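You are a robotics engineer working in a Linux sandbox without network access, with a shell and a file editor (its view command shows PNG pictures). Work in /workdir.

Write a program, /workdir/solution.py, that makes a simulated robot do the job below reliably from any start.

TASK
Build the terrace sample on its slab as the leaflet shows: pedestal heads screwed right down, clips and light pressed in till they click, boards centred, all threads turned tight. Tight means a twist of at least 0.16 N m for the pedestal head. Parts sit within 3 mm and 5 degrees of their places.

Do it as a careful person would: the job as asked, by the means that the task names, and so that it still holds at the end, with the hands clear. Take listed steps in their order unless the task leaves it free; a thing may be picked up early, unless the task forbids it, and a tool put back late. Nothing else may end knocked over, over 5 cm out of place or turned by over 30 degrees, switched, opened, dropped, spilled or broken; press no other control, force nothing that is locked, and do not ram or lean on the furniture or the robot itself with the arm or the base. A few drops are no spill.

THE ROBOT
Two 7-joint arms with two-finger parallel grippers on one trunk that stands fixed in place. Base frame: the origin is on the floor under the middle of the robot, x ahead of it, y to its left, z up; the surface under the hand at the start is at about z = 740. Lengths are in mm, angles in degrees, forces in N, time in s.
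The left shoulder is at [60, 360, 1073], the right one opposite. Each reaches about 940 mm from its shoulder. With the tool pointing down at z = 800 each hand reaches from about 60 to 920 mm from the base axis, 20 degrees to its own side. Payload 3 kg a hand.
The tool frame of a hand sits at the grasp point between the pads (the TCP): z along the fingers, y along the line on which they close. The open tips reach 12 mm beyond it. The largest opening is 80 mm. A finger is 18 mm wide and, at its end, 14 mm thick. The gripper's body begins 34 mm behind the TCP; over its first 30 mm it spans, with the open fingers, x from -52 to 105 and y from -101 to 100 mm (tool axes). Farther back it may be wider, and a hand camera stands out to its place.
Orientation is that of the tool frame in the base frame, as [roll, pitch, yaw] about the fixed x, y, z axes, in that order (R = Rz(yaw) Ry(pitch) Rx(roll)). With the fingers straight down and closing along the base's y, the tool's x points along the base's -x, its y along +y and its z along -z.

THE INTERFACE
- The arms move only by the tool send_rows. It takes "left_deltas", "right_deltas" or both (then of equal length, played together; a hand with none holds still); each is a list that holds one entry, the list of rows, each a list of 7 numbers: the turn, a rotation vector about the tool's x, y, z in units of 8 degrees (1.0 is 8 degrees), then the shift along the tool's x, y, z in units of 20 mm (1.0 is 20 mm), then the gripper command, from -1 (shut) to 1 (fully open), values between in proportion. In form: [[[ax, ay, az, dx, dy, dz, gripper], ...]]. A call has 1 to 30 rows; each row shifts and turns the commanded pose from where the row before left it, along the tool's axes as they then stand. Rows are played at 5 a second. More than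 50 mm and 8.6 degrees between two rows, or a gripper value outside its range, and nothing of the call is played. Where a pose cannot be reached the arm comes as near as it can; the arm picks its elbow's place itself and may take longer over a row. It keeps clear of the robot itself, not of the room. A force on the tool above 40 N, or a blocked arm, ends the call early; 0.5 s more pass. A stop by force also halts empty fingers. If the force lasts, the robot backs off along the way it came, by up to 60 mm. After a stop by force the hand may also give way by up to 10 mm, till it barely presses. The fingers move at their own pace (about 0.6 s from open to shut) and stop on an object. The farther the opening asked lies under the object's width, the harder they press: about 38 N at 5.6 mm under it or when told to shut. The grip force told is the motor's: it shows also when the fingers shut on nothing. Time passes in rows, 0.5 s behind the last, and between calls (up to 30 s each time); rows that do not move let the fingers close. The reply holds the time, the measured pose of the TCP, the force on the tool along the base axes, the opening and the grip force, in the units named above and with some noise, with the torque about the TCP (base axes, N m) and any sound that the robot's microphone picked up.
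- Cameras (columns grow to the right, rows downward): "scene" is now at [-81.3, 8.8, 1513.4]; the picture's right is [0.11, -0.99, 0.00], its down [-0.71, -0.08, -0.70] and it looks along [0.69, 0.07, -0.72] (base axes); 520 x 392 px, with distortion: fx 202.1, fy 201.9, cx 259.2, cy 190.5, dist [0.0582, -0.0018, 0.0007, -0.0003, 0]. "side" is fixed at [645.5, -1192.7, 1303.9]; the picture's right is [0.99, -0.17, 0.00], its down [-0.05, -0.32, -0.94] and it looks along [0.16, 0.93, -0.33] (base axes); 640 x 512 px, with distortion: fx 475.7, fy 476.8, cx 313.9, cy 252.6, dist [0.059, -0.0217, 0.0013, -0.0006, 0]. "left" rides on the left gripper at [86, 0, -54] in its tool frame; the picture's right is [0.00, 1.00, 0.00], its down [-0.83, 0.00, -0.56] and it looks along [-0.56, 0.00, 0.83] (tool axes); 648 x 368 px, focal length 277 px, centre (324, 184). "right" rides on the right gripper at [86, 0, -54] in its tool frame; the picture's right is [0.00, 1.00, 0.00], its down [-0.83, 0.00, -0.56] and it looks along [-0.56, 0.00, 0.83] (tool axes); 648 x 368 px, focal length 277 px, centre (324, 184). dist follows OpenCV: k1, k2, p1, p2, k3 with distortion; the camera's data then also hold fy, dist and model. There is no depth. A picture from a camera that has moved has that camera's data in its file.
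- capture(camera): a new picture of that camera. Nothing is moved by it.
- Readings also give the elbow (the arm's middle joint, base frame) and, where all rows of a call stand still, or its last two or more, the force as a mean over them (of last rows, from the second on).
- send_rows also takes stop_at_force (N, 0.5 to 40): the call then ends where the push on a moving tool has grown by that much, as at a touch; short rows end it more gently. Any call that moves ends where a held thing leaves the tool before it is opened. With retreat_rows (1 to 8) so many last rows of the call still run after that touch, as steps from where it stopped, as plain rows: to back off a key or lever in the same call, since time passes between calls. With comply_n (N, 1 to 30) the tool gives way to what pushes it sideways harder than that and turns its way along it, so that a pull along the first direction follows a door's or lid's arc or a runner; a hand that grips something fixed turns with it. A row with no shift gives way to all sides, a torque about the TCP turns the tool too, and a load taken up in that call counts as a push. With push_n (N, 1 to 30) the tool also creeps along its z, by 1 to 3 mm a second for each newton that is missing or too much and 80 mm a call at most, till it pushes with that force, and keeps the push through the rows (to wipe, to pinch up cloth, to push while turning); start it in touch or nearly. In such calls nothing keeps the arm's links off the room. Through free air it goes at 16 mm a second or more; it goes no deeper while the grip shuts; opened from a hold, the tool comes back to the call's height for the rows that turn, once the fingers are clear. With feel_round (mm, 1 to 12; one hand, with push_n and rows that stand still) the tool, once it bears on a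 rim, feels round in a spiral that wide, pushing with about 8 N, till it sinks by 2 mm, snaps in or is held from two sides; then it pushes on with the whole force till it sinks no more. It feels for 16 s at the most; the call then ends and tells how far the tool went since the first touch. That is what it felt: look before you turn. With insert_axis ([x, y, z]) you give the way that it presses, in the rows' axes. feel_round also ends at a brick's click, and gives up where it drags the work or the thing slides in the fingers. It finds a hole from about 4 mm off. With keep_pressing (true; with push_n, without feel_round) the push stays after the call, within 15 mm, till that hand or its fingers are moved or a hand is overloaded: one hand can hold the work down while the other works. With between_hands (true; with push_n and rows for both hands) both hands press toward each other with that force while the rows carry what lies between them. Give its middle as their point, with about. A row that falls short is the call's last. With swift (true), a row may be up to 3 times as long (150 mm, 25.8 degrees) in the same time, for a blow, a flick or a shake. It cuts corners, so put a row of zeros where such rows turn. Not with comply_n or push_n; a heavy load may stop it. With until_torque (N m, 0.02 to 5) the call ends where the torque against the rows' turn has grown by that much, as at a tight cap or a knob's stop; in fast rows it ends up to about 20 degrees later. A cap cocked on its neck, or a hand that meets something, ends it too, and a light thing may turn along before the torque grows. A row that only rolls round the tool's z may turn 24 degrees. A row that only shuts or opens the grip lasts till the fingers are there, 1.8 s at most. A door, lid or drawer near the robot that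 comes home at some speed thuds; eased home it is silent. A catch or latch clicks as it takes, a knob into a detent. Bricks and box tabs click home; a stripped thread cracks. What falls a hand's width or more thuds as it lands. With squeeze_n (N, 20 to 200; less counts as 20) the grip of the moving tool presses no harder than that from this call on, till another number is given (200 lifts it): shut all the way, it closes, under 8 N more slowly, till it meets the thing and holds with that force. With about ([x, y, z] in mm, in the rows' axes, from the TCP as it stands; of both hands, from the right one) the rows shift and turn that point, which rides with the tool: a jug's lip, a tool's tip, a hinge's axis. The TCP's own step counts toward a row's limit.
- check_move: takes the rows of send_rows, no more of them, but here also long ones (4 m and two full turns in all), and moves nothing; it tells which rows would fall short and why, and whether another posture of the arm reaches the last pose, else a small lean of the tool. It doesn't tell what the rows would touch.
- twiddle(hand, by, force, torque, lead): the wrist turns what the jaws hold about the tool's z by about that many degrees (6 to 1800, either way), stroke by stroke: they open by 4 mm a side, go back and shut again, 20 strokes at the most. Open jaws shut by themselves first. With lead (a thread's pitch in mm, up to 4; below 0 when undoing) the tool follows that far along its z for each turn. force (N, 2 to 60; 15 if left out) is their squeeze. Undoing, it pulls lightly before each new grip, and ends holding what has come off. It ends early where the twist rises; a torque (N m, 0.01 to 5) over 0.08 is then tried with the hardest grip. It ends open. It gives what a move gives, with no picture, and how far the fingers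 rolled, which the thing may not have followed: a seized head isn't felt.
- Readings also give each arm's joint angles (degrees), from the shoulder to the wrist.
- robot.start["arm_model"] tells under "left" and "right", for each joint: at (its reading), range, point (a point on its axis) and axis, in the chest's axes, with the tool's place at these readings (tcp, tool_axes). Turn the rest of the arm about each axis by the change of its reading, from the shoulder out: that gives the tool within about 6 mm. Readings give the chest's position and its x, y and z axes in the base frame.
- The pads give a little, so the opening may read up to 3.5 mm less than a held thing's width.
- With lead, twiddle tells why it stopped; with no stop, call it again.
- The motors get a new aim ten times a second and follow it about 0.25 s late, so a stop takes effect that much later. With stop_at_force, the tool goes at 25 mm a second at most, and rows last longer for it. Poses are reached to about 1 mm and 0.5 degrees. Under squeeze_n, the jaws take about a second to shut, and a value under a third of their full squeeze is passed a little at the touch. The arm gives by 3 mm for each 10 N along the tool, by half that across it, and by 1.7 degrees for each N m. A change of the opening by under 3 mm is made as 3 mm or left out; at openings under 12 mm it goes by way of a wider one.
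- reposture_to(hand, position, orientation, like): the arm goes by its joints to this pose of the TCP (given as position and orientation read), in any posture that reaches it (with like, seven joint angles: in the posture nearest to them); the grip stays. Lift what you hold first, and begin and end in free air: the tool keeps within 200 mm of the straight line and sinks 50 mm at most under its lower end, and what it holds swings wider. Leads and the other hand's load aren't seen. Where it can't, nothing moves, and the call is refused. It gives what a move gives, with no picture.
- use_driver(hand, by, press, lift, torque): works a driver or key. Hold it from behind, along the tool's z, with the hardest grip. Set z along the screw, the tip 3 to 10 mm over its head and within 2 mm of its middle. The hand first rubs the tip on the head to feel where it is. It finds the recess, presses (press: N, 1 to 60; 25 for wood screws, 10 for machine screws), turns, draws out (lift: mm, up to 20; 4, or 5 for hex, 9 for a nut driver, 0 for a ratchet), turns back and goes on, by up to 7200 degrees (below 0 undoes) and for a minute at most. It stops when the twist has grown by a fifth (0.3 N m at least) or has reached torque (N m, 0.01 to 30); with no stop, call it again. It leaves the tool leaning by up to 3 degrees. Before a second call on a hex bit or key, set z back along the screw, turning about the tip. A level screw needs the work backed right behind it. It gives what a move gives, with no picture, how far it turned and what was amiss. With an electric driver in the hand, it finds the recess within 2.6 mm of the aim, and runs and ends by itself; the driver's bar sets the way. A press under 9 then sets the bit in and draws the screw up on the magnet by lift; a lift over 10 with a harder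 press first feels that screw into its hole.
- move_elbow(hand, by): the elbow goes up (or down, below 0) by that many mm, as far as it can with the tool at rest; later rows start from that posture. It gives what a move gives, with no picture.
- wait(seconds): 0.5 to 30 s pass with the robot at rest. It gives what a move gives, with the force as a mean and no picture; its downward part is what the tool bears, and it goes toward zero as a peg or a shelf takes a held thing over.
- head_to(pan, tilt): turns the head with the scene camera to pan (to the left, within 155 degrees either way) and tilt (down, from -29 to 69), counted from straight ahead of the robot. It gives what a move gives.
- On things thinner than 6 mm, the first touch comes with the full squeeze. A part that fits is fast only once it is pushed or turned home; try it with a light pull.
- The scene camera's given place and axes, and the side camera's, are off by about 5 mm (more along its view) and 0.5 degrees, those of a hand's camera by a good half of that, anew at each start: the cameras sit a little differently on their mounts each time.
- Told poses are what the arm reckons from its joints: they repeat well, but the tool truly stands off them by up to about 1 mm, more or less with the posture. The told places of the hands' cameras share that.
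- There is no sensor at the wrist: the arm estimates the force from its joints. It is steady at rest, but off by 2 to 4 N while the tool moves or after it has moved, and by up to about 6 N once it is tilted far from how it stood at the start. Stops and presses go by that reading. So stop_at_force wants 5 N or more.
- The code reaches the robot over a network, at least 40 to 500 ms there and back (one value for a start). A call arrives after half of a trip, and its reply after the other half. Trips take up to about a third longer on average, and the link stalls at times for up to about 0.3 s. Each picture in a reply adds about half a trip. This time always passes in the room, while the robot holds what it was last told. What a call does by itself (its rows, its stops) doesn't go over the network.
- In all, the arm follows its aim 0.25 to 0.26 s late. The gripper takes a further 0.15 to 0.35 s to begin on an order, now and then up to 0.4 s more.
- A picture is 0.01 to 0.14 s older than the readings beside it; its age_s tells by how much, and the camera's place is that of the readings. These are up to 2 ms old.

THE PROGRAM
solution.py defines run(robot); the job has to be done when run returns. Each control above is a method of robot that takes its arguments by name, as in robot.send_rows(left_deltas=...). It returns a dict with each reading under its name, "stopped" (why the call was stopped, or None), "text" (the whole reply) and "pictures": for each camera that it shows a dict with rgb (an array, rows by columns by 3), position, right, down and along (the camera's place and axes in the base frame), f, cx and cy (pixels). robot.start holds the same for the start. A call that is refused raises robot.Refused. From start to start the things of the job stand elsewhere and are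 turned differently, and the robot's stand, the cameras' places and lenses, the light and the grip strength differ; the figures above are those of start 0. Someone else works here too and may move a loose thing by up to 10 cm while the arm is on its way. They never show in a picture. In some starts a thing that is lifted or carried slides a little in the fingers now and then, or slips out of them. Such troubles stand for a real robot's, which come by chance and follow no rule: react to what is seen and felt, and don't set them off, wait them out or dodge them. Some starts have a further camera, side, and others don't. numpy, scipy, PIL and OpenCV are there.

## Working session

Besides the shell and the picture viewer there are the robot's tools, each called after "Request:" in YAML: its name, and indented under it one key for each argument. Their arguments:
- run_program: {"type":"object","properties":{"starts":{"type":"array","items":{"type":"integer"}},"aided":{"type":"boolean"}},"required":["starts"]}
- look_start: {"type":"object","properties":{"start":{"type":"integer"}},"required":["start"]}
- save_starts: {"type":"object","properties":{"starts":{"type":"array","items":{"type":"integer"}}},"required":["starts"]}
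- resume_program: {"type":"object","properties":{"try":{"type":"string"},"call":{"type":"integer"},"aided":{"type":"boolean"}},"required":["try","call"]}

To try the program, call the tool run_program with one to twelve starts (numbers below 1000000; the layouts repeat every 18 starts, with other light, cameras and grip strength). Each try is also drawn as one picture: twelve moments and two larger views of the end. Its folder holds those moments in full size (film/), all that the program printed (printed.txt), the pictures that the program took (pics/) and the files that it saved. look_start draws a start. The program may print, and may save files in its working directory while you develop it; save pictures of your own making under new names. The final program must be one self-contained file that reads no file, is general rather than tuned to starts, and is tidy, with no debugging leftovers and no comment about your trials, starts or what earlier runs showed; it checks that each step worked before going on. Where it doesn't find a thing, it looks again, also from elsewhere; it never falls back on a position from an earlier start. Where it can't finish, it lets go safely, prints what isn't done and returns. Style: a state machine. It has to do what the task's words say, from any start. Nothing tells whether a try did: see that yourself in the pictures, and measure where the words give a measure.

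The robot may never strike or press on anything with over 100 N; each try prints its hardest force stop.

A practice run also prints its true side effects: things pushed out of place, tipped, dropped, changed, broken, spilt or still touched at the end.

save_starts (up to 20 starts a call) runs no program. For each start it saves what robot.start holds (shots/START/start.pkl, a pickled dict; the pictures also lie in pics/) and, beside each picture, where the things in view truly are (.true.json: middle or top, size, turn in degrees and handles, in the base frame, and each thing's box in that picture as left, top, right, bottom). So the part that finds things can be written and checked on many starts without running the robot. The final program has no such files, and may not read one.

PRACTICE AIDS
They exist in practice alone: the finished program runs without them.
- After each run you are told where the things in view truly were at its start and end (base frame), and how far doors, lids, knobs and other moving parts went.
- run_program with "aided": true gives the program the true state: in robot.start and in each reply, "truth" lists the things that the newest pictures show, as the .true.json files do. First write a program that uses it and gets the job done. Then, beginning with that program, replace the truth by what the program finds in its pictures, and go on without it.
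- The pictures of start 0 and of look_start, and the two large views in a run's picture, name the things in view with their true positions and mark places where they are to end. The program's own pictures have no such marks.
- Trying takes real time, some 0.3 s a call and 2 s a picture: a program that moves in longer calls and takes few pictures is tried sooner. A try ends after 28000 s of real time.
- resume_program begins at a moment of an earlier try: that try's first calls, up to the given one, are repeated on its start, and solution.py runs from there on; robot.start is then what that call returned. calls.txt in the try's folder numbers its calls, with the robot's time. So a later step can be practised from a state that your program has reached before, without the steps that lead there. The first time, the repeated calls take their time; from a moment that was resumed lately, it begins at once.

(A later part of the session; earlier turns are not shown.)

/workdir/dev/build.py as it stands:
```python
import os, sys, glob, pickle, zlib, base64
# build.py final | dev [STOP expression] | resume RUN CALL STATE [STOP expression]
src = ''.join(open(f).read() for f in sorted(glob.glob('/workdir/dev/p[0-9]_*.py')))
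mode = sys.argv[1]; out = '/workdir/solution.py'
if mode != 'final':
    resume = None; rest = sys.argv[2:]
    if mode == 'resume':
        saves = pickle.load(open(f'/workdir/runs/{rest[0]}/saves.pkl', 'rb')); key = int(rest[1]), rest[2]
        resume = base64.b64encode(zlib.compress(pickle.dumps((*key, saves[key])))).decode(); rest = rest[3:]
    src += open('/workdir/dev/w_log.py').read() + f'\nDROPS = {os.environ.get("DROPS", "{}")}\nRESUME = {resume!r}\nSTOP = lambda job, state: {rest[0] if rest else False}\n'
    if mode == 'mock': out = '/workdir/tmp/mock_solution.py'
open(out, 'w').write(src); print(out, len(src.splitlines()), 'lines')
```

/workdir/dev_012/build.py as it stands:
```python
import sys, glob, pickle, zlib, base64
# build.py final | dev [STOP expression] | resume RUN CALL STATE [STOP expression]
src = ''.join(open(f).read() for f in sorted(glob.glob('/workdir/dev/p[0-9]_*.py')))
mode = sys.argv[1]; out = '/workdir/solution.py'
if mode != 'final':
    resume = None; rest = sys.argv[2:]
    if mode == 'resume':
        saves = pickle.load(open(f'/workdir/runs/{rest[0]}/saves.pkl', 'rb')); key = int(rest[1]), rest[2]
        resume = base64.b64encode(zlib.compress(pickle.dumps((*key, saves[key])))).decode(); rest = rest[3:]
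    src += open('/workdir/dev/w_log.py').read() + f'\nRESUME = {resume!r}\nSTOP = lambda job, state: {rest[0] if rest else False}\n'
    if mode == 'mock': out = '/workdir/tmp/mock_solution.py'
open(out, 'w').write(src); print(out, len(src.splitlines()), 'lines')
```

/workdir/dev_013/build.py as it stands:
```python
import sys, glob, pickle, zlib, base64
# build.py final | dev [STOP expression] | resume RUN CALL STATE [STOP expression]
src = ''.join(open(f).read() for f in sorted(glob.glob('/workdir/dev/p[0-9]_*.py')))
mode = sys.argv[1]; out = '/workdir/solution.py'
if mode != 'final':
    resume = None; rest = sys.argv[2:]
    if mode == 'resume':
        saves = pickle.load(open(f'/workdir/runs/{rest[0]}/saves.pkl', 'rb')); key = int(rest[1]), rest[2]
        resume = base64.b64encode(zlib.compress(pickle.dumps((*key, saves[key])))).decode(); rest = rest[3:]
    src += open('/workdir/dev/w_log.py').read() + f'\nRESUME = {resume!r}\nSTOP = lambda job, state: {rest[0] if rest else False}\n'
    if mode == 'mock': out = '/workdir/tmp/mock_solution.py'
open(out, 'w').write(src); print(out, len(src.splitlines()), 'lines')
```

```bash
cd /workdir; sed -n 1,360p dev/p6_job.py
```

```text
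# ---------------------------------------------------------------- the job

HOVER = 70.0            # how high over its place a part is held for a last look
CLEARANCE = 22.0        # between a travelling hand or its load and the things under it
HELD_FAST = 16.0        # N: a part that takes more to lift is caught on something
PRESS_LIMIT = 33.0      # N
PITCH, STROKE = 4.0, 250.0
TIGHT = 0.45            # N m: well over what is asked, as the reading is noisy
CENTRED = 1.1           # mm
SETBACKS = 9            # how often one step may go wrong


class State(Enum):
    FIND_SLAB = auto()
    CALIBRATE = auto()
    SURVEY = auto()
    DRAW_SLAB = auto()
    CHOOSE = auto()
    SEARCH = auto()
    FIND_FALLEN = auto()
    DRAG = auto()
    SIGHT = auto()
    GRASP = auto()
    CARRY = auto()
    LOWER = auto()
    PRESS = auto()
    RELEASE = auto()
    SCREW = auto()
    PUSH = auto()
    CHECK = auto()
    RETURN_SLAB = auto()
    CENTRE = auto()
    RECOVER = auto()
    GIVE_UP = auto()
    PARK = auto()
    DONE = auto()


class Job:
    """The state machine. Each state is the method of its name, which returns the next state or raises Trouble."""

    def __init__(self, robot):
        self.link = Link(robot)
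        self.arms = [Arm(self.link, side) for side in ("left", "right")]
        self.world = World()
        self.seats = leaflet_steps()
        self.stage = State.FIND_SLAB    # where to go on after a setback
        self.seat = self.plan = None    # the seat being filled, and how
        self.slab_home = None
        self.vacated = []               # (kind, place) of the parts taken so far
        self.lost = None                # the part that fell, where it was last known to be
        self.setbacks = []
        self.shot = None                # the newest picture

    def run(self):
        state = State.FIND_SLAB
        while state is not State.DONE:
            state = self.step(state)

    def step(self, state):
        try:
            return getattr(self, state.name.lower())()
        except Trouble as trouble:
            print(f"{state.name}: {trouble}")
            if state in (State.GIVE_UP, State.PARK):
                return State.PARK if state is State.GIVE_UP else State.DONE
            self.setbacks.append((self.stage, self.seat))
            return State.RECOVER if self.setbacks.count(self.setbacks[-1]) <= SETBACKS else State.GIVE_UP

    # ------------------------------------------------------------ moves and looks that several states share

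    def parking(self, arm):
        return pose((450, 480 * arm.sign, 1000), DOWN)

    def travel(self, arm, goal, rest=0):
        """Bring a hand to a pose, over everything that lies between."""
        ceiling = self.world.ceiling(arm.aim[:3, 3], goal[:3, 3]) + CLEARANCE
        load = arm.load.local if arm.load else None
        ends = []
        for tool in (arm.aim, goal):
            lowest = lowest_point(tool, arm.opening)
            if arm.load:
                lowest = min(lowest, apply(tool @ load, arm.load.kind.skin)[:, 2].min())
            ends.append(shift(z=max(0.0, ceiling - lowest)) @ tool)
        arm.move(*ends, goal, rest=rest)

    def make_room_for(self, arm):
        for other in self.arms:
            if other is not arm and norm((other.aim - self.parking(other))[:3, 3]) > 10:
                self.travel(other, self.parking(other))

    def look(self, arm, point, distance, axes=None):
        self.make_room_for(arm)
        self.travel(arm, arm.view(point, distance, arm.facing(point) if axes is None else axes), rest=2)
        self.shot = arm.shoot()
        return self.shot

    def nearer_arm(self, point):
        return min(self.arms, key=lambda arm: norm(point - arm.shoulder))

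    def overviews(self):
        """Pictures of the table, from several places and in several turns."""
        for x, y, distance, yaw in ((730, -270, 370, 90), (730, 370, 370, -90), (690, 40, 330, 30), (600, -230, 250, 0),
                                    (840, -290, 280, 60), (840, 380, 280, -60), (690, -470, 330, 0), (690, 90, 300, -100)):
            point = np.array([x, y, self.world.table])
            yield self.look(self.nearer_arm(point), point, distance, turn("z", yaw) @ DOWN)

    def look_round(self, point, distance):
        """Pictures of a point from three sides."""
        arm = self.nearer_arm(point)
        return [self.look(arm, point, distance, arm.facing(point, yaw * arm.sign)) for yaw in (85, -5, -95)]

    def find_slab_again(self, arm):
        """Bring the slab's pose up to date from the newest picture, or else from a wider view."""
        if not self.world.track(self.shot) and not self.world.track(self.look(arm, self.world.slab.middle, 330)):
            raise Trouble("the slab can't be made out")

    def place_of(self, seat):
        return (seat.on.part if seat.on else self.world.slab).pose @ seat.local

    @property
    def goal(self):
        return self.place_of(self.seat) if self.plan.resting_place is None else self.plan.resting_place

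    # ------------------------------------------------------------ getting ready

    def find_slab(self):
        first = [arm.shoot(self.link.robot.start["pictures"][arm.side]) for arm in self.arms]
        for shot in itertools.chain(first, self.overviews()):
            for place in spot(shot, SLAB, TABLE_Z)[:2]:
                result = fit([shot], Part(SLAB, place), [], (8, 8, 0.5, 0, 0, 3))
                if result.good and result.count > 60:
                    self.world.slab = Part(SLAB, result.pose)
                    self.world.parts = [self.world.slab]
                    return State.CALIBRATE
        raise Trouble("the slab isn't to be seen")

    def calibrate(self):
        """Find how each camera truly sits on its hand, from three views of the slab."""
        slab = self.world.slab
        for arm, height_slack in zip(self.arms, (0.6, 0.3)):
            arm.mount = np.eye(4)
            shots = [self.look(arm, slab.middle, distance, arm.facing(slab.at, yaw * arm.sign, lean))
                     for yaw, lean, distance in ((60, 10, 230), (0, 15, 300), (-60, 0, 220))]
            result = fit(shots, slab, [], (8, 8, height_slack, 0, 0, 2), 12, mount_slack=(3, 3, 4, 0.6, 0.6, 0.6))
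            if result.share < 0.65:
                raise Trouble("the views of the slab don't agree")
            slab.pose, arm.mount = result.pose, result.mount
        self.world.table, self.slab_home = slab.at[2], slab.pose
        return State.SURVEY

    def survey(self):
        self.stage = State.SURVEY
        for shot in itertools.islice(self.overviews(), 2):
            self.world.scan(shot, *LOOSE_KINDS)
        return State.DRAW_SLAB

    def studs_in_reach(self, slab_place, spare):
        hold = HEAD.holds[0].tool(HEAD.opening)
        points = [(slab_place @ seat.local @ hold)[:3, 3] for seat in self.seats if seat.kind is HEAD]
        return all(max(arm.spare_reach(pose(point, arm.facing(point))) for arm in self.arms) > spare for point in points)

    def together(self, way, rows, **options):
        """Shift both hands alike. Tells whether the move was stopped."""
        deltas = {f"{arm.side}_deltas": arm.rows([pose(np.multiply(way, row / rows)) @ arm.aim for row in range(1, rows + 1)])
                  for arm in self.arms}
        stopped = self.link.send(**deltas, **options)
        if stopped:
            for arm in self.arms:
                arm.aim = arm.pose
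        return bool(stopped)

    def draw_slab(self):
        """Draw the slab nearer by its two front pedestals, till an upright hand reaches every stud."""
        self.stage, slab = State.DRAW_SLAB, self.world.slab
        if self.studs_in_reach(slab.pose, 4):
            return State.CHOOSE
        pull = next((mm for mm in range(10, 130, 5) if self.studs_in_reach(shift(-mm) @ slab.pose, 10)), 130)
        for arm in self.arms:
            over = slab.pose @ flat(-88, 80 * arm.sign, 90, -90 * arm.sign) @ pose(axes=DOWN)
            arm.opening = 58
            self.travel(arm, shift(y=120 * arm.sign, z=30) @ over)
            arm.move(over, rest=1)
        if self.together((0, 0, -47), 8, stop_at_force=TOUCH + 3):
            raise Trouble("a finger met a pedestal")
        for arm in self.arms:
            arm.opening = 0
        self.together((0, 0, 0), 4, squeeze_n=200)
        held = all(abs(arm.width - 41.5) < 4 for arm in self.arms)
        if held:
            self.together((-pull, 0, 0), pull // 5)
            slab.pose = shift(-pull) @ slab.pose
        for arm in self.arms:
            arm.opening = 58
        self.together((0, 0, 0), 4)
        self.together((0, 0, 60), 3)
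        self.look(self.arms[1], slab.middle, 260)
        self.find_slab_again(self.arms[1])
        if not self.studs_in_reach(slab.pose, 4):
            raise Trouble("the slab didn't follow")
        return State.CHOOSE

    # ------------------------------------------------------------ fetching a part

    def choose(self):
        """Pick the next seat, and the part, hand and hold for it."""
        self.stage, self.plan = State.CHOOSE, None
        self.seat = next((seat for seat in self.seats if seat.part is None), None)
        if self.seat is None:
            return State.RETURN_SLAB
        parts, goal = self.world.loose(self.seat.kind), self.place_of(self.seat)
        if not parts:
            return State.SEARCH
        dropped = [part for part in parts if part is self.lost]
        self.plan = best_plan(self.world, self.arms, dropped, goal) or best_plan(self.world, self.arms, parts, goal)
        if self.plan is None and self.seat.kind is not JOIST:
            self.plan = self.relay_plan(parts, goal)
        hemmed_in = self.plan and len(self.plan.part.misses) >= 2 and self.plan.room(self.world) < 3
        return State.SIGHT if self.plan and not hemmed_in else State.DRAG

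    def resting_places(self, part):
        """Free places where a part can be put down: on the slab's middle, or where something was taken from."""
        kind, points = part.kind, self.world.obstacles(part)
        places = [self.world.slab.pose @ shift(z=SLAB_TOP)] if kind in (HEAD, PAD) else []
        places += [place for taken, place in self.vacated if taken is kind]
        for place in places:
            if not Part(kind, place).covers(points[points[:, 2] > place[2, 3] + 3], 4).any():
                yield place
        spots = [place[:3, 3] for _, place in self.vacated if place[2, 3] < self.world.table + 3 and tilt(place) < 1]
        spots = [spot for spot in spots if np.hypot(*(points - spot)[:, :2].T).min() > kind.size[0] + 20]
        for slant, spot, yaw in itertools.product(kind.tilts * part.fallen, spots[:8], range(0, 360, 45)):
            axes = turn("z", yaw) @ turn("y", slant)
            yield pose(spot - UP * (kind.skin @ axes[2]).min(), axes)

    def relay_plan(self, parts, goal):
        """Where a part can't be brought to its seat in one go: a plan to put it down where it can be taken better."""
        for part in parts:
            for place in self.resting_places(part):
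                less_upside_down = 95 < tilt(place) < tilt(part.pose) - 20
                if less_upside_down or best_plan(self.world, self.arms, [Part(part.kind, place)], goal):
                    plan = best_plan(self.world, self.arms, [part], place)
                    if plan:
                        plan.resting_place = place
                        return plan
        return None

    def search(self):
        world, kind = self.world, self.seat.kind
        for shot in self.overviews():
            world.review(shot, world.loose(*LOOSE_KINDS))
            world.scan(shot, *self.missing_kinds())
            if world.loose(kind):
                return State.CHOOSE
        self.lost = Part(kind, world.slab.pose)
        return State.FIND_FALLEN

    def find_fallen(self):
        """Look for a part in whatever way it lies: first where it was lost, then all over the table."""
        world, part = self.world, self.lost
        for x, y in (part.middle[:2], (640, -230), (830, -250), (640, 60), (640, 370), (830, 370), (700, -450)):
            part.pose = flat(x, y, world.table)
            shots = self.look_round(part.middle, 310)
            world.track(shots[1])
            world.review(shots[1], world.loose(*LOOSE_KINDS))
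            place = world.stray(shots, part, 190)
            if place is not None:
                part.pose = place
                if self.make_out(part):
                    break
        else:
            self.lost = None
            raise Trouble(f"no {part.kind.name} is to be seen")
        if self.plan and not part.fallen and norm(misplacement(part.kind, self.place_of(self.seat), part.pose)[:2]) < 2.5:
            self.plan.resting_place = None
            part.pass_to(world.slab)
            return State.CHECK
        return State.CHOOSE

    def make_out(self, part):
        """See from close by how a part lies that isn't among the known ones, and add it to them if it is there."""
        place = self.world.stray(self.look_round(part.middle, viewing_distance(part.kind)), part, 60)
        if place is not None:
            part.pose = place
            self.world.parts.append(part)
        return place is not None

    def missing_kinds(self):
        """The kinds of which fewer parts are known than the sample takes."""
        needed = [HOLDER] + [seat.kind for seat in self.seats]
        return [kind for kind in LOOSE_KINDS if sum(part.kind is kind for part in self.world.parts) < needed.count(kind)]

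    def find_again(self, arm, part, axes=None):
        """Look closely at a loose part and its neighbours."""
        world, kind = self.world, part.kind
        if part.fallen:
            world.parts.remove(part)
            if not self.make_out(part):
                self.lost = part
                raise Trouble(f"the {kind.name} isn't where it was")
            return self.make_room_for(arm)
        if axes is None and kind.period:
            axes = min((part.pose[:3, :3] @ turn("z", angle) @ DOWN for angle in kind.turns),
                       key=lambda axes: abs(arm.swing(pose(part.at, axes))))
        shot = self.look(arm, part.middle, viewing_distance(kind), axes)
        near = [other for other in world.loose(*LOOSE_KINDS) if other is not part and norm(other.at - part.at) < 150]
        world.review(shot, near)
        result = world.refit(shot, part, 12)
        part.pose = result.pose
        if not result.good:
            world.parts.remove(part)
        elif kind in (BOARD, DRILLED):
            part.kind = world.board_kind(shot, part)
        world.scan(shot, *self.missing_kinds())
        if not result.good or part.kind is not kind:
            raise Trouble(f"the {kind.name} isn't where it was")

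    def way_out(self, arm, part):
        """Where to shift a part so that it can be grasped best; toward the arm, where no short way is enough."""
        place, points = part.pose, self.world.obstacles(part)
        points = points[points[:, 2] > part.at[2] + 3]
        ways = [-turn("z", arm.bearing(part.at) + angle)[:, 0] for angle in (0, 180, 45, -45, 135, -135, 90, -90)]
        options = [(math.inf, 34 * ways[0])]
        for way in ways:
            part.pose = pose(11 * way) @ place
            plan = best_plan(self.world, self.arms, [part], self.place_of(self.seat))
            part.pose = pose(20 * way) @ place
            if plan and not part.covers(points, 1).any():
                options.append((plan.cost, 20 * way))
        part.pose = place
        return min(options, key=lambda option: option[0])[1]

    def drag(self):
        """Shift a part that can't be grasped where it lies, with the shut fingertips on its top."""
        world = self.world
        nearest = min(world.loose(self.seat.kind), key=lambda part: norm(part.at - self.nearer_arm(part.at).shoulder))
        part = self.plan.part if self.plan else nearest
        arm = self.nearer_arm(part.at)
        self.find_again(arm, part)
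        before, way = part.at, self.way_out(arm, part)
        for ahead in (-7, 0, 7):
            top = pose(np.append(part.middle[:2], part.skin[:, 2].max()) + ahead * unit(way))
            plan = best_plan(world, [arm], [Part(TOUCH_POINT, top)], pose(way) @ top)
            if plan:
                break
        else:
            raise Trouble(f"the {part.kind.name} is out of reach")
        arm.opening = 0
        self.travel(arm, shift(z=13) @ plan.tool)
        if arm.move(shift(z=-10) @ plan.tool, step=2, stop_at_force=TOUCH):
            arm.move(shift(z=-9) @ arm.aim, pose(way - 9 * UP) @ arm.aim, step=4)
        arm.move(shift(z=30) @ arm.aim, step=10)
        world.parts.remove(part)
        if part.fallen:
            self.lost = part
            raise Trouble(f"the {part.kind.name} had to be shifted")
        world.scan(self.look(arm, part.middle + way, 280), *self.missing_kinds())
        if any(norm(other.at - before) < 4 for other in world.loose(part.kind)):
            raise Trouble(f"the {part.kind.name} didn't follow the fingers")
```

```bash
cd /workdir; sed -n 361,700p dev/p6_job.py
```

```text
        return State.CHOOSE

    def sight(self):
        """See from close by where the part lies now, and settle on the hold."""
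        plan, kind = self.plan, self.plan.part.kind
        plan.arm.opening = kind.opening
        self.find_again(plan.arm, plan.part, plan.tool[:3, :3])
        better = best_plan(self.world, [plan.arm], [plan.part], self.goal)
        if better is None:
            raise Trouble(f"the fingers have no room at the {kind.name}")
        plan.hold, plan.turn = better.hold, better.turn
        return State.GRASP

    def grasp(self):
        plan, arm, part = self.plan, self.plan.arm, self.plan.part
        part.misses.append(plan.hold)
        tool = plan.centred_tool(self.world)
        skin = apply(inverse(tool), part.skin)
        way = TIP + 10 - skin[abs(skin[:, 0]) < 20, 2].min()
        if arm.approach(tool @ shift(z=-way), tool, step=5) and norm(arm.pose[:3, 3] - tool[:3, 3]) > 2:
            raise Trouble(f"a finger met something beside the {part.kind.name}")
        arm.grip(0)
        if abs(arm.width - part.kind.width) > 3.5:
            raise Trouble(f"the jaws didn't close on the {part.kind.name}")
        part.misses.pop()
        self.vacated.append((part.kind, part.pose))
        part.pose = part.pose @ spin("z", plan.turn)
        part.pass_to(arm)
        part.local = shift(y=-apply(part.local, (0, 0, plan.hold.tips + 7))[1]) @ part.local
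        arm.load = part
        if arm.move(shift(z=20) @ arm.aim, step=5, stop_at_force=HELD_FAST):
            raise Trouble(f"the {part.kind.name} is caught")
        return State.CARRY

    # ------------------------------------------------------------ putting it in its place

    def home_tool(self):
        """The tool's pose with its load at the goal, and how far over that the fingers have to stay."""
        arm, part = self.plan.arm, self.plan.part
        on_part = inverse(part.local)
        cost, angle, rise = best_turn(self.world, arm, part.kind, self.goal, on_part, self.world.obstacles(),
                                      {0, part.kind.drop}, leeway=5)
        if cost == math.inf:
            raise Trouble(f"the {arm.side} hand has no room at the {part.kind.name}'s place")
        self.plan.turn = angle
        return self.goal @ spin("z", angle) @ on_part, rise

    def carry(self):
        """Bring the part over its place, and see both of them in one picture."""
        world, arm, part = self.world, self.plan.arm, self.plan.part
        tool, _ = self.home_tool()
        aside = np.zeros(3)
        if part.kind.period:
            across = self.goal[:3, 1]
            aside = 80 * across * np.sign(across @ (arm.shoulder - self.goal[:3, 3]))
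        self.travel(arm, pose(aside + HOVER * UP) @ tool, rest=2)
        self.shot = arm.shoot()
        part.pose = world.fit_in_hand(self.shot, part)
        if self.plan.resting_place is None:
            self.find_slab_again(arm)
            if self.seat.on:
                world.refine(self.shot, self.seat.on.part)
        return State.LOWER

    def lower(self):
        """Let the part down till it bears, wriggling it off any rim. After a setback, try a little to each side too."""
        arm, kind = self.plan.arm, self.plan.part.kind
        tool, rise = self.home_tool()
        seated = self.plan.resting_place is None
        deepest, enough = tool[2, 3] + rise - 3, tool[2, 3] + max(rise, seated * kind.rest) + 2
        self.link.snaps = 0
        arm.move(shift(z=kind.entry + 35) @ tool, step=30)
        for x, y in ((0, 0), (2.5, 0), (-2.5, 0), (0, 2.5), (0, -2.5))[:5 if self.plan.setbacks else 1]:
            aimed = pose(tool[:3, :3] @ (x, y, 0) * (1, 1, 0)) @ tool
            arm.approach(shift(z=kind.entry + 8) @ aimed, shift(z=rise - 3) @ aimed, step=3)
            if seated and not self.link.snaps and arm.pose[2, 3] > enough:
                arm.wriggle()
                arm.move(shift(z=min(0, deepest - arm.aim[2, 3])) @ arm.aim, step=2.5, stop_at_force=TOUCH - 2)
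            if self.link.snaps or arm.pose[2, 3] < enough:
                return State.PRESS if kind.clicks and seated and not rise else State.RELEASE
            if arm.move(shift(z=kind.entry + 14) @ aimed, step=5, stop_at_force=HELD_FAST):
                break
        raise Trouble(f"the {kind.name} doesn't go into its place")

    def press_down(self, arm):
        """Press till a click. Under load the hand drifts away from its shoulder, so it is steered against that."""
        inward = -turn("z", arm.bearing(arm.pose[:3, 3]))[:, 0]
        for _ in range(12):
            force = arm.read("force") - arm.free_force
            if self.link.snaps or force[2] > PRESS_LIMIT:
                break
            arm.move(pose(2.5 * (0.15 * inward - UP) + 0.08 * force * (1, 1, 0)) @ arm.aim)
        arm.move(arm.pose, step=8)

    def press(self):
        self.press_down(self.plan.arm)
        self.plan.fast = self.link.snaps > 0
        return State.RELEASE

    def release(self):
        arm, part = self.plan.arm, self.plan.part
        seated = self.plan.resting_place is None
        arm.load = None
        part.pass_to(self.world.slab if seated else None)
        arm.grip(part.kind.opening)
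        if seated and part.kind is HEAD:
            return State.SCREW
        part.pose = self.goal @ spin("z", self.plan.turn)
        arm.move(arm.aim @ shift(z=-35), step=18)
        return State.CHECK if seated else State.CHOOSE

    def screw(self):
        """Turn the head down stroke by stroke, with a grip so light that it slips before the slab would turn."""
        arm, head = self.plan.arm, self.plan.part
        lowest = (self.goal @ HEAD.holds[0].tool(HEAD.opening))[:3, 3]
        height = max(0.0, head.at[2] - self.goal[2, 3])
        reach = {hand: hand.spare_reach(pose(lowest, hand.facing(lowest))) for hand in self.arms}
        if reach[arm] < min(3, max(reach.values())):
            arm.move(arm.aim @ shift(z=-55), step=18)
            arm = self.plan.arm = max(reach, key=reach.get)
            self.make_room_for(arm)
        at_head = norm(arm.aim[:3, 3] - lowest - height * UP) < 15
        upright = pose(lowest + height * UP, turn("z", arm.angles(arm.aim)[0]) @ DOWN if at_head else arm.facing(lowest))
        arm.opening = HEAD.opening
        if not at_head:
            self.travel(arm, shift(z=60) @ upright)
            if arm.approach(shift(z=45) @ upright, upright, step=5):
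                raise Trouble("a finger met the head")
        arm.move(upright)
        if tilt(arm.pose) < 177:
            raise Trouble("the hand doesn't stand upright over the head")
        first_yaw = arm.middle_yaw(lowest) + STROKE / 2
        for _ in range(9):
            arm.roll(arm.angles(arm.aim)[0] - first_yaw)
            arm.grip(0, squeeze=20)
            if abs(arm.width - HEAD.width) > 3.5:
                raise Trouble("the jaws didn't close on the head")
            stopped = arm.roll(STROKE, min(height, PITCH * STROKE / 360), until_torque=TIGHT)
            self.plan.fast = stopped and first_yaw - arm.angles(arm.pose)[0] < 30
            height = max(0.0, arm.aim[2, 3] - lowest[2])
            arm.grip(HEAD.opening)
            if self.plan.fast:
                head.pose = self.goal
                arm.move(shift(z=55) @ arm.aim, step=18)
                return State.CHECK
        raise Trouble("the head doesn't get tight")

    def push(self):
        """Press home, with the shut fingertips, a part that sits in its hole but wasn't heard to click."""
        arm, part = self.plan.arm, self.plan.part
        top = Part(TOUCH_POINT, pose(self.goal[:3, 3] + part.kind.size[2] * UP))
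        plan = best_plan(self.world, [arm], [top], top.pose)
        if plan is None:
            raise Trouble(f"the {part.kind.name} is out of reach")
        arm.opening, self.link.snaps = 0, 0
        self.travel(arm, shift(z=35) @ plan.tool)
        if arm.approach(shift(z=15) @ plan.tool, shift(z=-8) @ plan.tool, step=3):
            self.press_down(arm)
            self.plan.fast = True
        arm.move(shift(z=35) @ arm.aim, step=18)
        arm.opening, part.pose = part.kind.opening, self.goal
        return State.CHECK

    def check(self):
        """See that the part sits where it belongs; if it doesn't seem to, look from another side as well."""
        world, arm, part = self.world, self.plan.arm, self.plan.part
        kind, place = part.kind, self.goal @ spin("z", self.plan.turn)
        for aside in (0, 50):
            axes = arm.aim[:3, :3] if kind.period and not aside else arm.facing(place[:3, 3], aside * arm.sign)
            self.look(arm, apply(place, (0, 0, kind.size[2] / 2)), viewing_distance(kind), axes)
            self.find_slab_again(arm)
            place = self.goal @ spin("z", self.plan.turn)
            result = world.find_over(self.shot, part, place)
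            miss = misplacement(kind, place, result.pose)
            if result.good and norm(miss) < 2.3:
                break
        part.pose = result.pose
        if not result.good:
            part.pass_to(None)
            world.parts.remove(part)
            self.lost = part
            raise Trouble(f"the {kind.name} isn't at its place")
        if norm(miss[:2]) < 2.5 and (kind is HEAD or kind.clicks) and (miss[2] > 4 or not self.plan.fast):
            self.setbacks.append((self.stage, self.seat))
            if self.setbacks.count(self.setbacks[-1]) > SETBACKS:
                raise Trouble(f"the {kind.name} doesn't go home")
            return State.SCREW if kind is HEAD else State.PUSH
        if norm(miss) > 2.3 and not self.plan.fast:
            part.pass_to(None)
            raise Trouble(f"the {kind.name} doesn't sit in its place")
        part.pose, self.seat.part = place @ shift((inverse(place) @ result.pose)[0, 3] - miss[0]), part
        world.refine(self.shot, part)
        if kind in (BOARD, DRILLED):
            self.centre_board(self.seat)
        return State.CHOOSE

    def centre_board(self, seat):
        """Push a board along its clips till both ends stand out alike."""
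        world, board = self.world, seat.part
        for attempt in range(4):
            result = fit([self.shot], board, world.parts, (5, 1, 0.3, 0, 0, 0.7), 10, riders=self.riders(seat))
            if not result.good:
                raise Trouble(f"the {board.kind.name} can't be made out")
            self.shift_with_riders(seat, result.pose)
            place = self.place_of(seat)
            off = (inverse(place) @ board.pose)[0, 3]
            if abs(off) < CENTRED:
                return
            outward = place[:3, 0] * np.sign(off)
            end = place[:3, 3] + outward * (BOARD.size[0] + 9 - 0.4 * attempt) + 20 * UP
            arm = self.nearer_arm(end)
            tool = pose(end, turn("z", heading(outward) + 180) @ DOWN)
            self.make_room_for(arm)
            arm.opening = 0
            beside = pose(outward * (abs(off) + 6)) @ tool
            self.travel(arm, shift(z=25) @ beside)
            if arm.move(beside, step=5, stop_at_force=TOUCH):
                raise Trouble(f"a finger met the {board.kind.name}")
            arm.move(tool, step=1.5, rest=1)
            arm.move(beside, shift(z=40) @ beside, step=15)
            self.shift_with_riders(seat, pose(-abs(off) * outward) @ board.pose)
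            arm.opening = BOARD.opening
            self.look_at_sample(arm)
        raise Trouble(f"the {board.kind.name} isn't centred")

    def look_at_sample(self, arm):
        """A picture that shows the ends of the boards together with the label and the front pedestals."""
        self.look(arm, self.world.slab.at + 40 * UP, 320)
        self.find_slab_again(arm)

    def riders(self, seat):
        return [other.part for other in self.seats if other.on is seat and other.part]

    def shift_with_riders(self, seat, place):
        change = place @ inverse(seat.part.pose)
        for part in (seat.part, *self.riders(seat)):
            part.pose = change @ part.pose

    # ------------------------------------------------------------ finishing

    def return_slab(self):
        """Push the slab back to about where it stood."""
        self.stage, slab = State.RETURN_SLAB, self.world.slab
        way = (inverse(slab.pose) @ self.slab_home)[0, 3]
        if way < 30:
            return State.CENTRE
        arm = self.nearer_arm(slab.at)
        self.make_room_for(arm)
        behind = slab.pose @ pose((-SLAB.size[0] - 17, 0, 21.5), turn("y", -12) @ DOWN)
        ahead = slab.pose[:3, 0]
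        arm.opening = 80
        self.travel(arm, pose(35 * UP - 25 * ahead) @ behind)
        if arm.move(behind, step=5, stop_at_force=TOUCH):
            raise Trouble("a finger met the slab")
        arm.move(pose((way - 5) * ahead) @ behind, step=3)
        arm.move(pose(15 * UP - 25 * ahead) @ arm.aim, step=10)
        slab.pose = pose((way - 15) * ahead) @ slab.pose
        self.look_at_sample(arm)
        if norm(slab.at - self.slab_home[:3, 3]) > 35:
            raise Trouble("the slab didn't go back")
        return State.CENTRE

    def centre(self):
        """A last look at the boards, which pressing in the light or pushing the slab may have shifted."""
        self.stage = State.CENTRE
        self.look_at_sample(self.nearer_arm(self.world.slab.at))
        for seat in self.seats:
            if seat.kind in (BOARD, DRILLED):
                self.centre_board(seat)
        return State.PARK

    def recover(self):
        """Get the hands free after a setback, and take up the step again."""
        self.link.wait(1)
        for arm in self.arms:
            arm.aim = arm.pose
            if arm.holds_load:
                if not arm.move(shift(z=30) @ arm.aim, step=5, stop_at_force=HELD_FAST):
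                    self.plan.setbacks += 1
                    if self.plan.setbacks == 2:
                        self.plan.resting_place = self.vacated[-1][1]
                        arm.load.misses.append(self.plan.hold)
                    return State.CARRY
                if norm(arm.load.at - self.goal[:3, 3]) < 15:
                    return State.RELEASE
                arm.load.pass_to(None)
            elif arm.load:
                self.lost = arm.load
                self.lost.pass_to(None)
                self.world.parts.remove(self.lost)
            arm.load = None
            if arm.width > 5 and arm.opening < arm.width - 2:
                arm.grip(min(80, arm.width + 10))
            if arm.aim[2, 3] < self.world.table + 170:
                arm.move(arm.aim @ shift(z=-50), step=15)
        if self.lost and self.lost not in self.world.parts:
            return State.FIND_FALLEN
        unchecked = self.plan and self.plan.part.bearer is self.world.slab and self.seat.part is None
        return State.CHECK if unchecked else self.stage

    def give_up(self):
        """Tell what is left undone, and bring what is held back over the place that it came from."""
        left = [seat.kind.name for seat in self.seats if seat.part is None]
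        print("Not done:", ", ".join(left) or "putting the slab back and the last centring of the boards")
        for arm in self.arms:
            arm.aim = arm.pose
            if arm.holds_load and not arm.move(shift(z=30) @ arm.aim, step=5, stop_at_force=HELD_FAST):
                self.plan.resting_place = self.vacated[-1][1]
                self.travel(arm, shift(z=25) @ self.home_tool()[0])
        return State.PARK

    def park(self):
        """Set down what is still held, and take the hands away."""
        for arm in self.arms:
            if arm.holds_load:
                arm.move(shift(z=self.world.table - 3 - arm.load.skin[:, 2].min()) @ arm.aim, step=4, stop_at_force=TOUCH)
            arm.load = None
            if arm.opening < arm.width - 2:
                arm.grip(min(80, arm.width + 10))
            self.travel(arm, self.parking(arm))
        return State.DONE


def viewing_distance(kind):
    return 260 if kind.period else 155


def run(robot):
    Job(robot).run()
```

```bash
cd /workdir; ls runs | tail -12; grep -n "CHOOSE>" runs/013_start9/log.txt | cut -c1-170; cat dev/lg.sh dev/l2.sh; sed -n 1,60p dev/replay.py; cat dev/show.py
```

```text
012_start4
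012_start5
012_start7
012_start8
013_start10
013_start11
013_start12
013_start14
013_start15
013_start16
013_start17
013_start9
5:[31] t72 CHOOSE>SIGHT cpu1.0 seat0 left head [ 714.3 -144.   739.7] Hold(tips=12, roll=0, pitch=-12, cost=12) turn 315 cost 17 
12:[72] t147 CHOOSE>SIGHT cpu0.3 seat1 right head [ 769.2 -219.3  739.6] Hold(tips=12, roll=0, pitch=0, cost=0) turn 30 cost 2 
19:[113] t223 CHOOSE>SIGHT cpu0.3 seat2 right head [ 692.7 -217.7  739.7] Hold(tips=12, roll=0, pitch=0, cost=0) turn 30 cost 0 
26:[153] t295 CHOOSE>SIGHT cpu0.1 seat3 right head [ 793.2 -133.2  739.5] Hold(tips=12, roll=0, pitch=0, cost=0) turn 45 cost 1 
33:[193] t367 CHOOSE>SIGHT cpu1.9 seat4 right pad [ 725.2 -383.4  739.7] Hold(tips=1.5, roll=0, pitch=0, cost=0) turn 15 cost 1 RELAY
38:[206] t390 CHOOSE>SIGHT cpu1.0 seat4 left pad [695.1  62.8 754.7] Hold(tips=1.5, roll=0, pitch=0, cost=0) turn 255 cost 1 
44:[222] t418 CHOOSE>SIGHT cpu0.2 seat5 right pad [ 697.  -282.7  739.5] Hold(tips=1.5, roll=0, pitch=0, cost=0) turn 30 cost 0 
50:[239] t446 CHOOSE>SIGHT cpu0.2 seat6 right pad [ 642.  -376.8  739.8] Hold(tips=1.5, roll=0, pitch=0, cost=0) turn 15 cost 0 
56:[254] t469 CHOOSE>SIGHT cpu0.1 seat7 right pad [ 767.5 -291.4  739.5] Hold(tips=1.5, roll=0, pitch=0, cost=0) turn 30 cost 0 
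62:[269] t493 CHOOSE>SIGHT cpu0.0 seat8 right joist [ 874.9 -261.3  739.8] Hold(tips=3, roll=14, pitch=0, cost=14) turn 0 cost 21 
68:[284] t518 CHOOSE>SIGHT cpu0.1 seat9 left joist [842.4 391.7 739.7] Hold(tips=3, roll=14, pitch=0, cost=14) turn 0 cost 35 
74:[301] t549 CHOOSE>SIGHT cpu0.6 seat10 left clip [ 613.1 -146.1  751.7] Hold(tips=2, roll=0, pitch=0, cost=0) turn 300 cost 0 
81:[321] t574 CHOOSE>SIGHT cpu0.5 seat11 left clip [ 565.1 -149.   751.7] Hold(tips=2, roll=0, pitch=0, cost=0) turn 300 cost 0 
88:[343] t600 CHOOSE>SIGHT cpu0.3 seat12 right clip [ 619.6 -241.3  751.5] Hold(tips=2, roll=0, pitch=0, cost=0) turn 30 cost 0 
95:[366] t630 CHOOSE>SIGHT cpu0.3 seat13 right clip [ 571.4 -244.8  751.7] Hold(tips=2, roll=0, pitch=0, cost=0) turn 30 cost 0 
102:[388] t657 CHOOSE>SIGHT cpu0.1 seat14 right clip [ 616.1 -193.3  751.5] Hold(tips=2, roll=0, pitch=0, cost=0) turn 30 cost 0 
109:[410] t683 CHOOSE>SIGHT cpu0.1 seat15 left clip [ 568.3 -196.8  751.6] Hold(tips=2, roll=0, pitch=0, cost=0) turn 285 cost 0 
116:[431] t712 CHOOSE>SIGHT cpu0.0 seat16 left board [568.1 371.7 739.7] Hold(tips=8, roll=0.0, pitch=0.0, cost=0.0) turn 0 cost 5 
122:[446] t734 CHOOSE>SIGHT cpu0.0 seat17 left board [660.3 358.7 739.5] Hold(tips=8, roll=0.0, pitch=0.0, cost=0.0) turn 180 cost 5 
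128:[461] t756 CHOOSE>SIGHT cpu0.0 seat18 left drilled board [765.6 363.1 739.4] Hold(tips=13, roll=0.0, pitch=0.0, cost=3) turn 0 cost 17 
134:[476] t778 CHOOSE>SIGHT cpu0.1 seat19 right light [ 599.6 -298.8  751.3] Hold(tips=1.5, roll=0, pitch=0, cost=0) turn 30 cost 0 
141:[497] t806 CHOOSE>RETURN_SLAB cpu0.0
#!/bin/bash
# lg.sh RUN [context]: log lines around troubles
sed -E 's/ cpu[0-9.]+//; s/\| slab.*//; s/Hold\(tips=//; s/roll=//; s/pitch=//; s/, cost=[0-9.]+//; s/  +/ /g; s/stopped in row/row/; s/the commanded pose.*//' /workdir/runs/$1/log.txt | grep -E -B${2:-2} -A${3:-1} '^([A-Z]| !|Trace)' | grep -v "RECOVER>" | cut -c1-170
#!/bin/bash
# l2.sh RUN from to [fits]
awk -v a=$2 -v b=$3 -v f=${4:-0} '/^  [0-9]/{p=($1>=a&&$1<=b)} p&&(f||!/ fit /)&&!/^[A-Z]/{print}' /workdir/runs/$1/log2.txt | sed -E 's/  +/ /g; s/stopped in row/row/; s/\([a-z]+ hand\): the force on the tool changed.*/TOUCH/; s/; the commanded pose.*//' | cut -c1-170
"""helpers to replay recorded shots: exec this file"""
import glob, pickle, sys, time
exec(''.join(open(f).read() for f in sorted(glob.glob('/workdir/dev/p[1-5]_*.py'))) + open('/workdir/dev/dbg.py').read())
np.set_printoptions(precision=1, suppress=True, linewidth=200)
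KINDS = {k.name: k for k in (SLAB, BORE, *LOOSE_KINDS)}
class Hand:
    pass
def records(run): return pickle.load(open((f'/workdir/runs/{run}' if not run.startswith('mock') else f'/workdir/tmp/{run}') + '/shots.pkl', 'rb'))
def restore(r):
    pic = dict(r['pic']); pic['rgb'] = cv2.imdecode(np.frombuffer(pic['rgb'], np.uint8), 1)
    sh = Shot(pic, r['mount']); sh.raw = pic['rgb']; sh.fingers = [([block(None, b[0], b[1], -b[2]) for b in gripper_boxes(r['width'])[:8]], r['tool'] @ pose(axes=DOWN))]
    w = World(); w.table = r['table']; arm = Arm.__new__(Arm); arm.__class__ = type('A', (Arm,), dict(pose=r['tool']))
    for name, P, b in r['parts']:
        p = Part(KINDS[name], P); w.parts.append(p)
        if name == 'slab': w.slab = p
        if b: p.pass_to(arm if b == 'arm' else w.slab)
    return sh, w, (w.parts[r['part']] if r['part'] is not None else None)
def by_call(run, call): return next(r for r in records(run) if r['call'] >= call)
# show.py RUN scale cols call... : recorded shots with the world as known before the shot drawn in
exec(open('/workdir/dev/replay.py').read())
R = records(sys.argv[1]); ims = []
for c in sys.argv[4:]:
    raw = c.endswith('r'); r = next(r for r in R if r['call'] >= int(c.rstrip('r'))); sh, w, p = restore(r)
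    im = draw_fit(sh, [] if raw else w.parts, scale=float(sys.argv[2])); cv2.putText(im, f"{r['call']} {r['state']} {r['side']}", (4, 16), 0, .55, (0, 255, 255), 2); ims.append(im)
grid(ims, int(sys.argv[3]), '/workdir/tmp/v.png')
```

```bash
cd /workdir; DROPS="{10:[0.35]}" python3 dev/build.py resume 013_start9 301 CHOOSE "job.seats[10].part is not None or DEV['calls']>460"; tail -4 solution.py | cut -c1-200
```

```text
/workdir/solution.py 1800 lines

DROPS = {10:[0.35]}
RESUME = 'eJzdmntAFNUex4F9sGqgmA9EU252b4oJhpXiayZIRVcXkSDlUuywO8vssq9md0EFdEFQsVFJRm/a1TS1okQQE/JRs0KBGBZa5MVHmZl5SQXFLNOg2XkA7jY4uIL3ev6YWc7vN3O+n3N+5zczh2MVrtOMcaPK7NHumDgsPCIiaioeGk1WWoXrZjK2dHwEJt
STOP = lambda job, state: job.seats[10].part is not None or DEV['calls']>460
```

Request:
resume_program:
  try: "013_start9"
  call: 301
  aided: true

```text
start 9: the program ran to its end; ended at 645 s after 60 calls; force stops 1, the hardest at 40 N; side effects: terrace clip0 on the floor; picture: runs/014_start9/film.png
truly, at the start (base frame, mm): pedestal slab middle [716.0, 63.0, 766.0], turned -98.0 degrees; joist pad middle [698.0, -282.0, 744.0], turned -91.0 degrees; joist pad middle [642.0, -376.0, 744.0], turned -79.0 degrees; joist pad middle [768.0, -291.0, 744.0], turned -100.0 degrees; joist pad middle [725.0, -383.0, 744.0], turned -104.0 degrees; aluminium joist middle [842.0, 392.0, 752.0], turned 2.0 degrees; aluminium joist middle [876.0, -261.0, 752.0], turned 10.0 degrees; reeded teak board middle [568.0, 372.0, 750.0], turned -92.0 degrees; drilled teak board middle [766.0, 364.0, 750.0], turned -90.0 degrees; reeded teak board middle [660.0, 359.0, 750.0], turned -95.0 degrees; pedestal head middle [715.0, -144.0, 766.0], turned -90.0 degrees; pedestal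 head middle [693.0, -217.0, 766.0], turned -95.0 degrees; pedestal head middle [794.0, -133.0, 766.0], turned -87.0 degrees; pedestal head middle [769.0, -219.0, 766.0], turned -85.0 degrees; board clip middle [566.0, -148.0, 754.0], turned -86.0 degrees; board clip middle [569.0, -196.0, 754.0], turned -86.0 degrees
truly, at the end (base frame, mm): pedestal slab middle [695.0, 63.0, 766.0], turned -99.0 degrees; joist pad middle [770.0, -29.0, 807.0], turned -69.0 degrees; joist pad middle [620.0, 155.0, 807.0], turned -27.0 degrees; joist pad middle [596.0, -3.0, 807.0], turned -79.0 degrees; joist pad middle [794.0, 129.0, 807.0], turned -52.0 degrees; aluminium joist middle [683.0, -16.0, 823.0], turned 82.0 degrees; aluminium joist middle [708.0, 142.0, 823.0], turned 81.0 degrees; reeded teak board middle [568.0, 372.0, 750.0], turned -92.0 degrees; drilled teak board middle [766.0, 364.0, 750.0], turned -90.0 degrees; reeded teak board middle [660.0, 359.0, 750.0], turned -95.0 degrees; pedestal head middle [794.0, 129.0, 804.0], turned -69.0 degrees; pedestal head middle [620.0, 156.0, 804.0], turned -48.0 degrees; pedestal head middle [596.0, -3.0, 804.0], turned -77.0 degrees; pedestal head middle [770.0, -29.0, 804.0], turned -50.0 degrees; board clip middle [412.0, 38.0, 9.0], turned 46.0 degrees; board clip middle [561.0, -200.0, 754.0], turned -82.0 degrees
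23 log lines; last: [359] t645 CHECK>CHOOSE cpu0.2 clip [772.3 131.2 834.9] err [211.3 331.2  82.9] tilt 0.0/0 | slab [695.   62.  739.2] err [-0.  -1.  -0.3] dyaw 0.4 ti
CARRY: the clip left the fingers
SIGHT: the clip isn't where it was
RELEASE: the left arm was stopped: stopped in row 1 (left hand): the force on the tool passed its limit at 40 N (the rea
```

```bash
cd /workdir; cut -c1-220 runs/014_start9/log.txt; dev/l2.sh 014_start9 301 345
```

```text
[301] t549 CHOOSE>SIGHT cpu0.6 seat10 left clip [ 613.1 -146.1  751.7] Hold(tips=2, roll=0, pitch=0, cost=0, depth=5.0) turn 300 cost 0 
[301] t552 SIGHT>GRASP cpu0.3 clip [ 613.1 -145.7  751.7] err [47.1  2.3 -0.3] tilt 0.0/0
[303] t558 GRASP>CARRY cpu0.0 w16.6
    ! practice drop at [632.7, -111.2, 882.8]
CARRY: the clip left the fingers
[307] t561 CARRY>RECOVER cpu0.0
[309] t564 RECOVER>FIND_FALLEN cpu0.0
[311] t594 FIND_FALLEN>CHOOSE cpu1.9 clip [672.3 -82.1 753.1] err [111.6 118.3  -3.2] tilt 174.5/0 | slab [694.5  62.4 738.9] err [-0.5 -0.6 -0.6] dyaw 0.3 tilt 0.0/0
[324] t594 CHOOSE>SIGHT cpu0.4 seat10 left clip [ 565.2 -148.9  751.7] Hold(tips=2, roll=0, pitch=0, cost=0, depth=5.0) turn 300 cost 0 
SIGHT: the clip isn't where it was
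[324] t605 SIGHT>RECOVER cpu0.3 clip [ 565.2 -148.9  751.7] err [ 4.2 51.1 -0.3] tilt 0.0/0
[327] t608 RECOVER>CHOOSE cpu0.0
[329] t608 CHOOSE>SIGHT cpu0.4 seat10 left clip [ 620.9 -155.8  751.7] Hold(tips=2, roll=0, pitch=0, cost=0, depth=5.0) turn 300 cost 0 
[329] t611 SIGHT>GRASP cpu0.4 clip [ 620.3 -155.8  751.7] err [59.3 44.2 -0.3] tilt 0.0/0
[331] t616 GRASP>CARRY cpu0.0 w18.6
[335] t620 CARRY>LOWER cpu0.3 clip [772.6 130.8 907.5] err [211.6 330.8 155.5] tilt 0.1/0 inhand [-0.9  0.  11.3] [-0.1 -0.2  0. ] | slab [694.7  62.3 739.3] err [-0.3 -0.7 -0.2] dyaw 0.4 tilt 0.0/0
[337] t624 LOWER>RELEASE cpu0.1 off [-0.2 -0.   1.7] F[-1.   0.5  1.9]
    ! 341 ['stopped in row 1 (left hand): the force on the tool passed its limit at 40 N (the readings are from after the ']
RELEASE: the left arm was stopped: stopped in row 1 (left hand): the force on the tool passed its limit at 40 N (the readings are from after the stop); the commanded pose is now the measured one
[341] t628 RECOVER>CHECK cpu0.0
[343] t630 CHECK>PUSH cpu0.1 clip [773.4 131.5 835. ] err [212.4 331.5  83. ] tilt 0.0/0 | slab [695.   62.2 739.3] err [ 0.  -0.8 -0.2] dyaw 0.4 tilt 0.0/0
[345] t644 PUSH>CHECK cpu0.1
[359] t645 CHECK>CHOOSE cpu0.2 clip [772.3 131.2 834.9] err [211.3 331.2  82.9] tilt 0.0/0 | slab [695.   62.  739.2] err [-0.  -1.  -0.3] dyaw 0.4 tilt 0.0/0
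 302 SIGHT t552.5 l n12 [612.2, -145.1, 831.7] [179.8, -0.2, 120.0] F[0.4, 0.1, -0.6] Tz0.1 w29.4 
 304 GRASP t554.1 l n3 [612.2, -144.8, 784.8] [179.8, -0.3, 120.0] F[0.6, 0.6, -0.2] Tz-0.07 w29.4 
 305 GRASP t555.4 l n4 [613.4, -145.8, 765.3] [179.8, -0.2, 120.0] F[0.6, -0.4, 0.5] Tz0.02 w29.4 
 306 GRASP t556.4 l n1 [613.4, -145.8, 765.2] [179.8, -0.2, 120.0] F[0.4, -0.4, 0.6] Tz0.02 w16.6 
 307 GRASP t557.8 l n4 [613.3, -146.1, 785.0] [179.8, -0.2, 120.1] F[-0.2, -0.3, -0.1] Tz0.01 w16.6 
 311 RECOVER t564.5 l n4 [632.6, -110.9, 931.8] [179.9, -0.2, 122.6] F[0.3, 0.9, -0.6] Tz0.05 w0.0 
 312 FIND_FALLEN t568.6 l n14 [450.4, 478.2, 999.7] [179.8, 0.0, -179.8] F[-1.4, -0.2, -0.5] Tz0.09 w0.0 
 313 FIND_FALLEN t571.8 r n13 [590.3, -33.5, 948.9] [-180.0, -0.2, 118.4] F[0.6, -0.9, -1.4] Tz-0.21 w46.4 
 315 FIND_FALLEN t575.0 r n13 [555.1, -153.0, 948.1] [179.7, 0.1, -151.8] F[1.6, -0.1, -0.6] Tz-0.21 w46.4 
 317 FIND_FALLEN t578.3 r n13 [674.9, -188.5, 948.3] [179.9, -0.2, -61.4] F[0.6, -0.3, 0.0] Tz0.03 w46.4 
 319 FIND_FALLEN t585.3 r n27 [672.2, -80.6, 823.7] [179.9, -0.2, 119.3] F[0.4, -0.2, -1.3] Tz0.07 w46.4 
 321 FIND_FALLEN t589.8 r n19 [672.1, -81.3, 823.6] [-179.8, 0.0, -150.5] F[1.3, 0.0, -0.7] Tz0.01 w46.4 
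 323 FIND_FALLEN t594.5 r n19 [673.1, -81.7, 823.6] [179.9, -0.1, -60.6] F[1.1, 1.0, -1.0] Tz-0.07 w46.4 
 325 SIGHT t600.0 r n18 [449.4, -479.9, 1001.3] [-179.9, 0.1, 179.9] F[1.3, 1.1, -2.4] Tz-0.04 w46.4 
 326 SIGHT t605.1 l n19 [565.1, -148.8, 831.7] [179.9, 0.2, 120.1] F[-0.4, -1.1, 0.3] Tz0.03 w30.1 
 329 RECOVER t608.4 l n4 [564.7, -148.3, 880.7] [179.9, 0.2, 120.1] F[-0.4, -0.6, -0.1] Tz-0.08 w30.1 
 330 SIGHT t610.6 l n6 [620.4, -154.7, 831.9] [-179.9, -0.2, 120.0] F[1.0, -0.7, -0.1] Tz0.07 w30.1 
 332 GRASP t612.2 l n3 [619.8, -155.8, 785.8] [-179.9, -0.2, 120.0] F[2.0, -1.1, -0.4] Tz0.05 w30.1 
 333 GRASP t613.6 l n4 [619.8, -155.6, 765.5] [-179.9, -0.2, 120.0] F[-0.1, -0.9, -0.5] Tz0.05 w30.1 
 334 GRASP t614.7 l n1 [619.8, -155.5, 765.4] [-179.9, -0.2, 120.0] F[0.0, -0.7, -0.4] Tz0.05 w18.6 
 335 GRASP t616.1 l n4 [620.3, -155.8, 785.2] [-179.9, -0.2, 120.0] F[0.2, 0.0, -0.8] Tz-0.06 w18.6 
 336 CARRY t619.5 l n14 [771.9, 131.3, 918.8] [-179.9, -0.3, 141.3] F[-0.5, -0.5, -1.4] Tz0.1 w18.6 
 338 LOWER t620.8 l n1 [771.4, 132.0, 889.1] [-179.9, -0.3, 141.3] F[1.8, 1.1, -1.5] Tz-0.02 w18.6 
 339 LOWER t622.0 l n3 [772.3, 131.5, 862.6] [-179.9, -0.3, 141.3] F[1.4, -0.4, 0.3] Tz0.01 w18.6 
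 340 LOWER t623.8 l n6 [771.1, 132.0, 848.0] [-179.9, -0.3, 141.3] F[-1.0, 0.5, 1.9] Tz0.07 w18.6 
 341 RELEASE t625.0 l n1 [770.9, 132.0, 847.8] [-179.9, -0.3, 141.3] F[0.2, -0.7, -1.4] Tz0.04 w29.8 ['row 1 (left hand): the force on the tool passed its limit at 40 N (
 343 RECOVER t627.9 l n4 [771.6, 131.5, 897.3] [-179.9, -0.4, 141.3] F[0.7, -0.1, -1.3] Tz-0.07 w29.8 
 344 CHECK t629.5 l n5 [770.6, 131.7, 915.1] [-179.8, -0.2, 162.2] F[-0.2, 0.5, -1.0] Tz0.04 w29.8 
```

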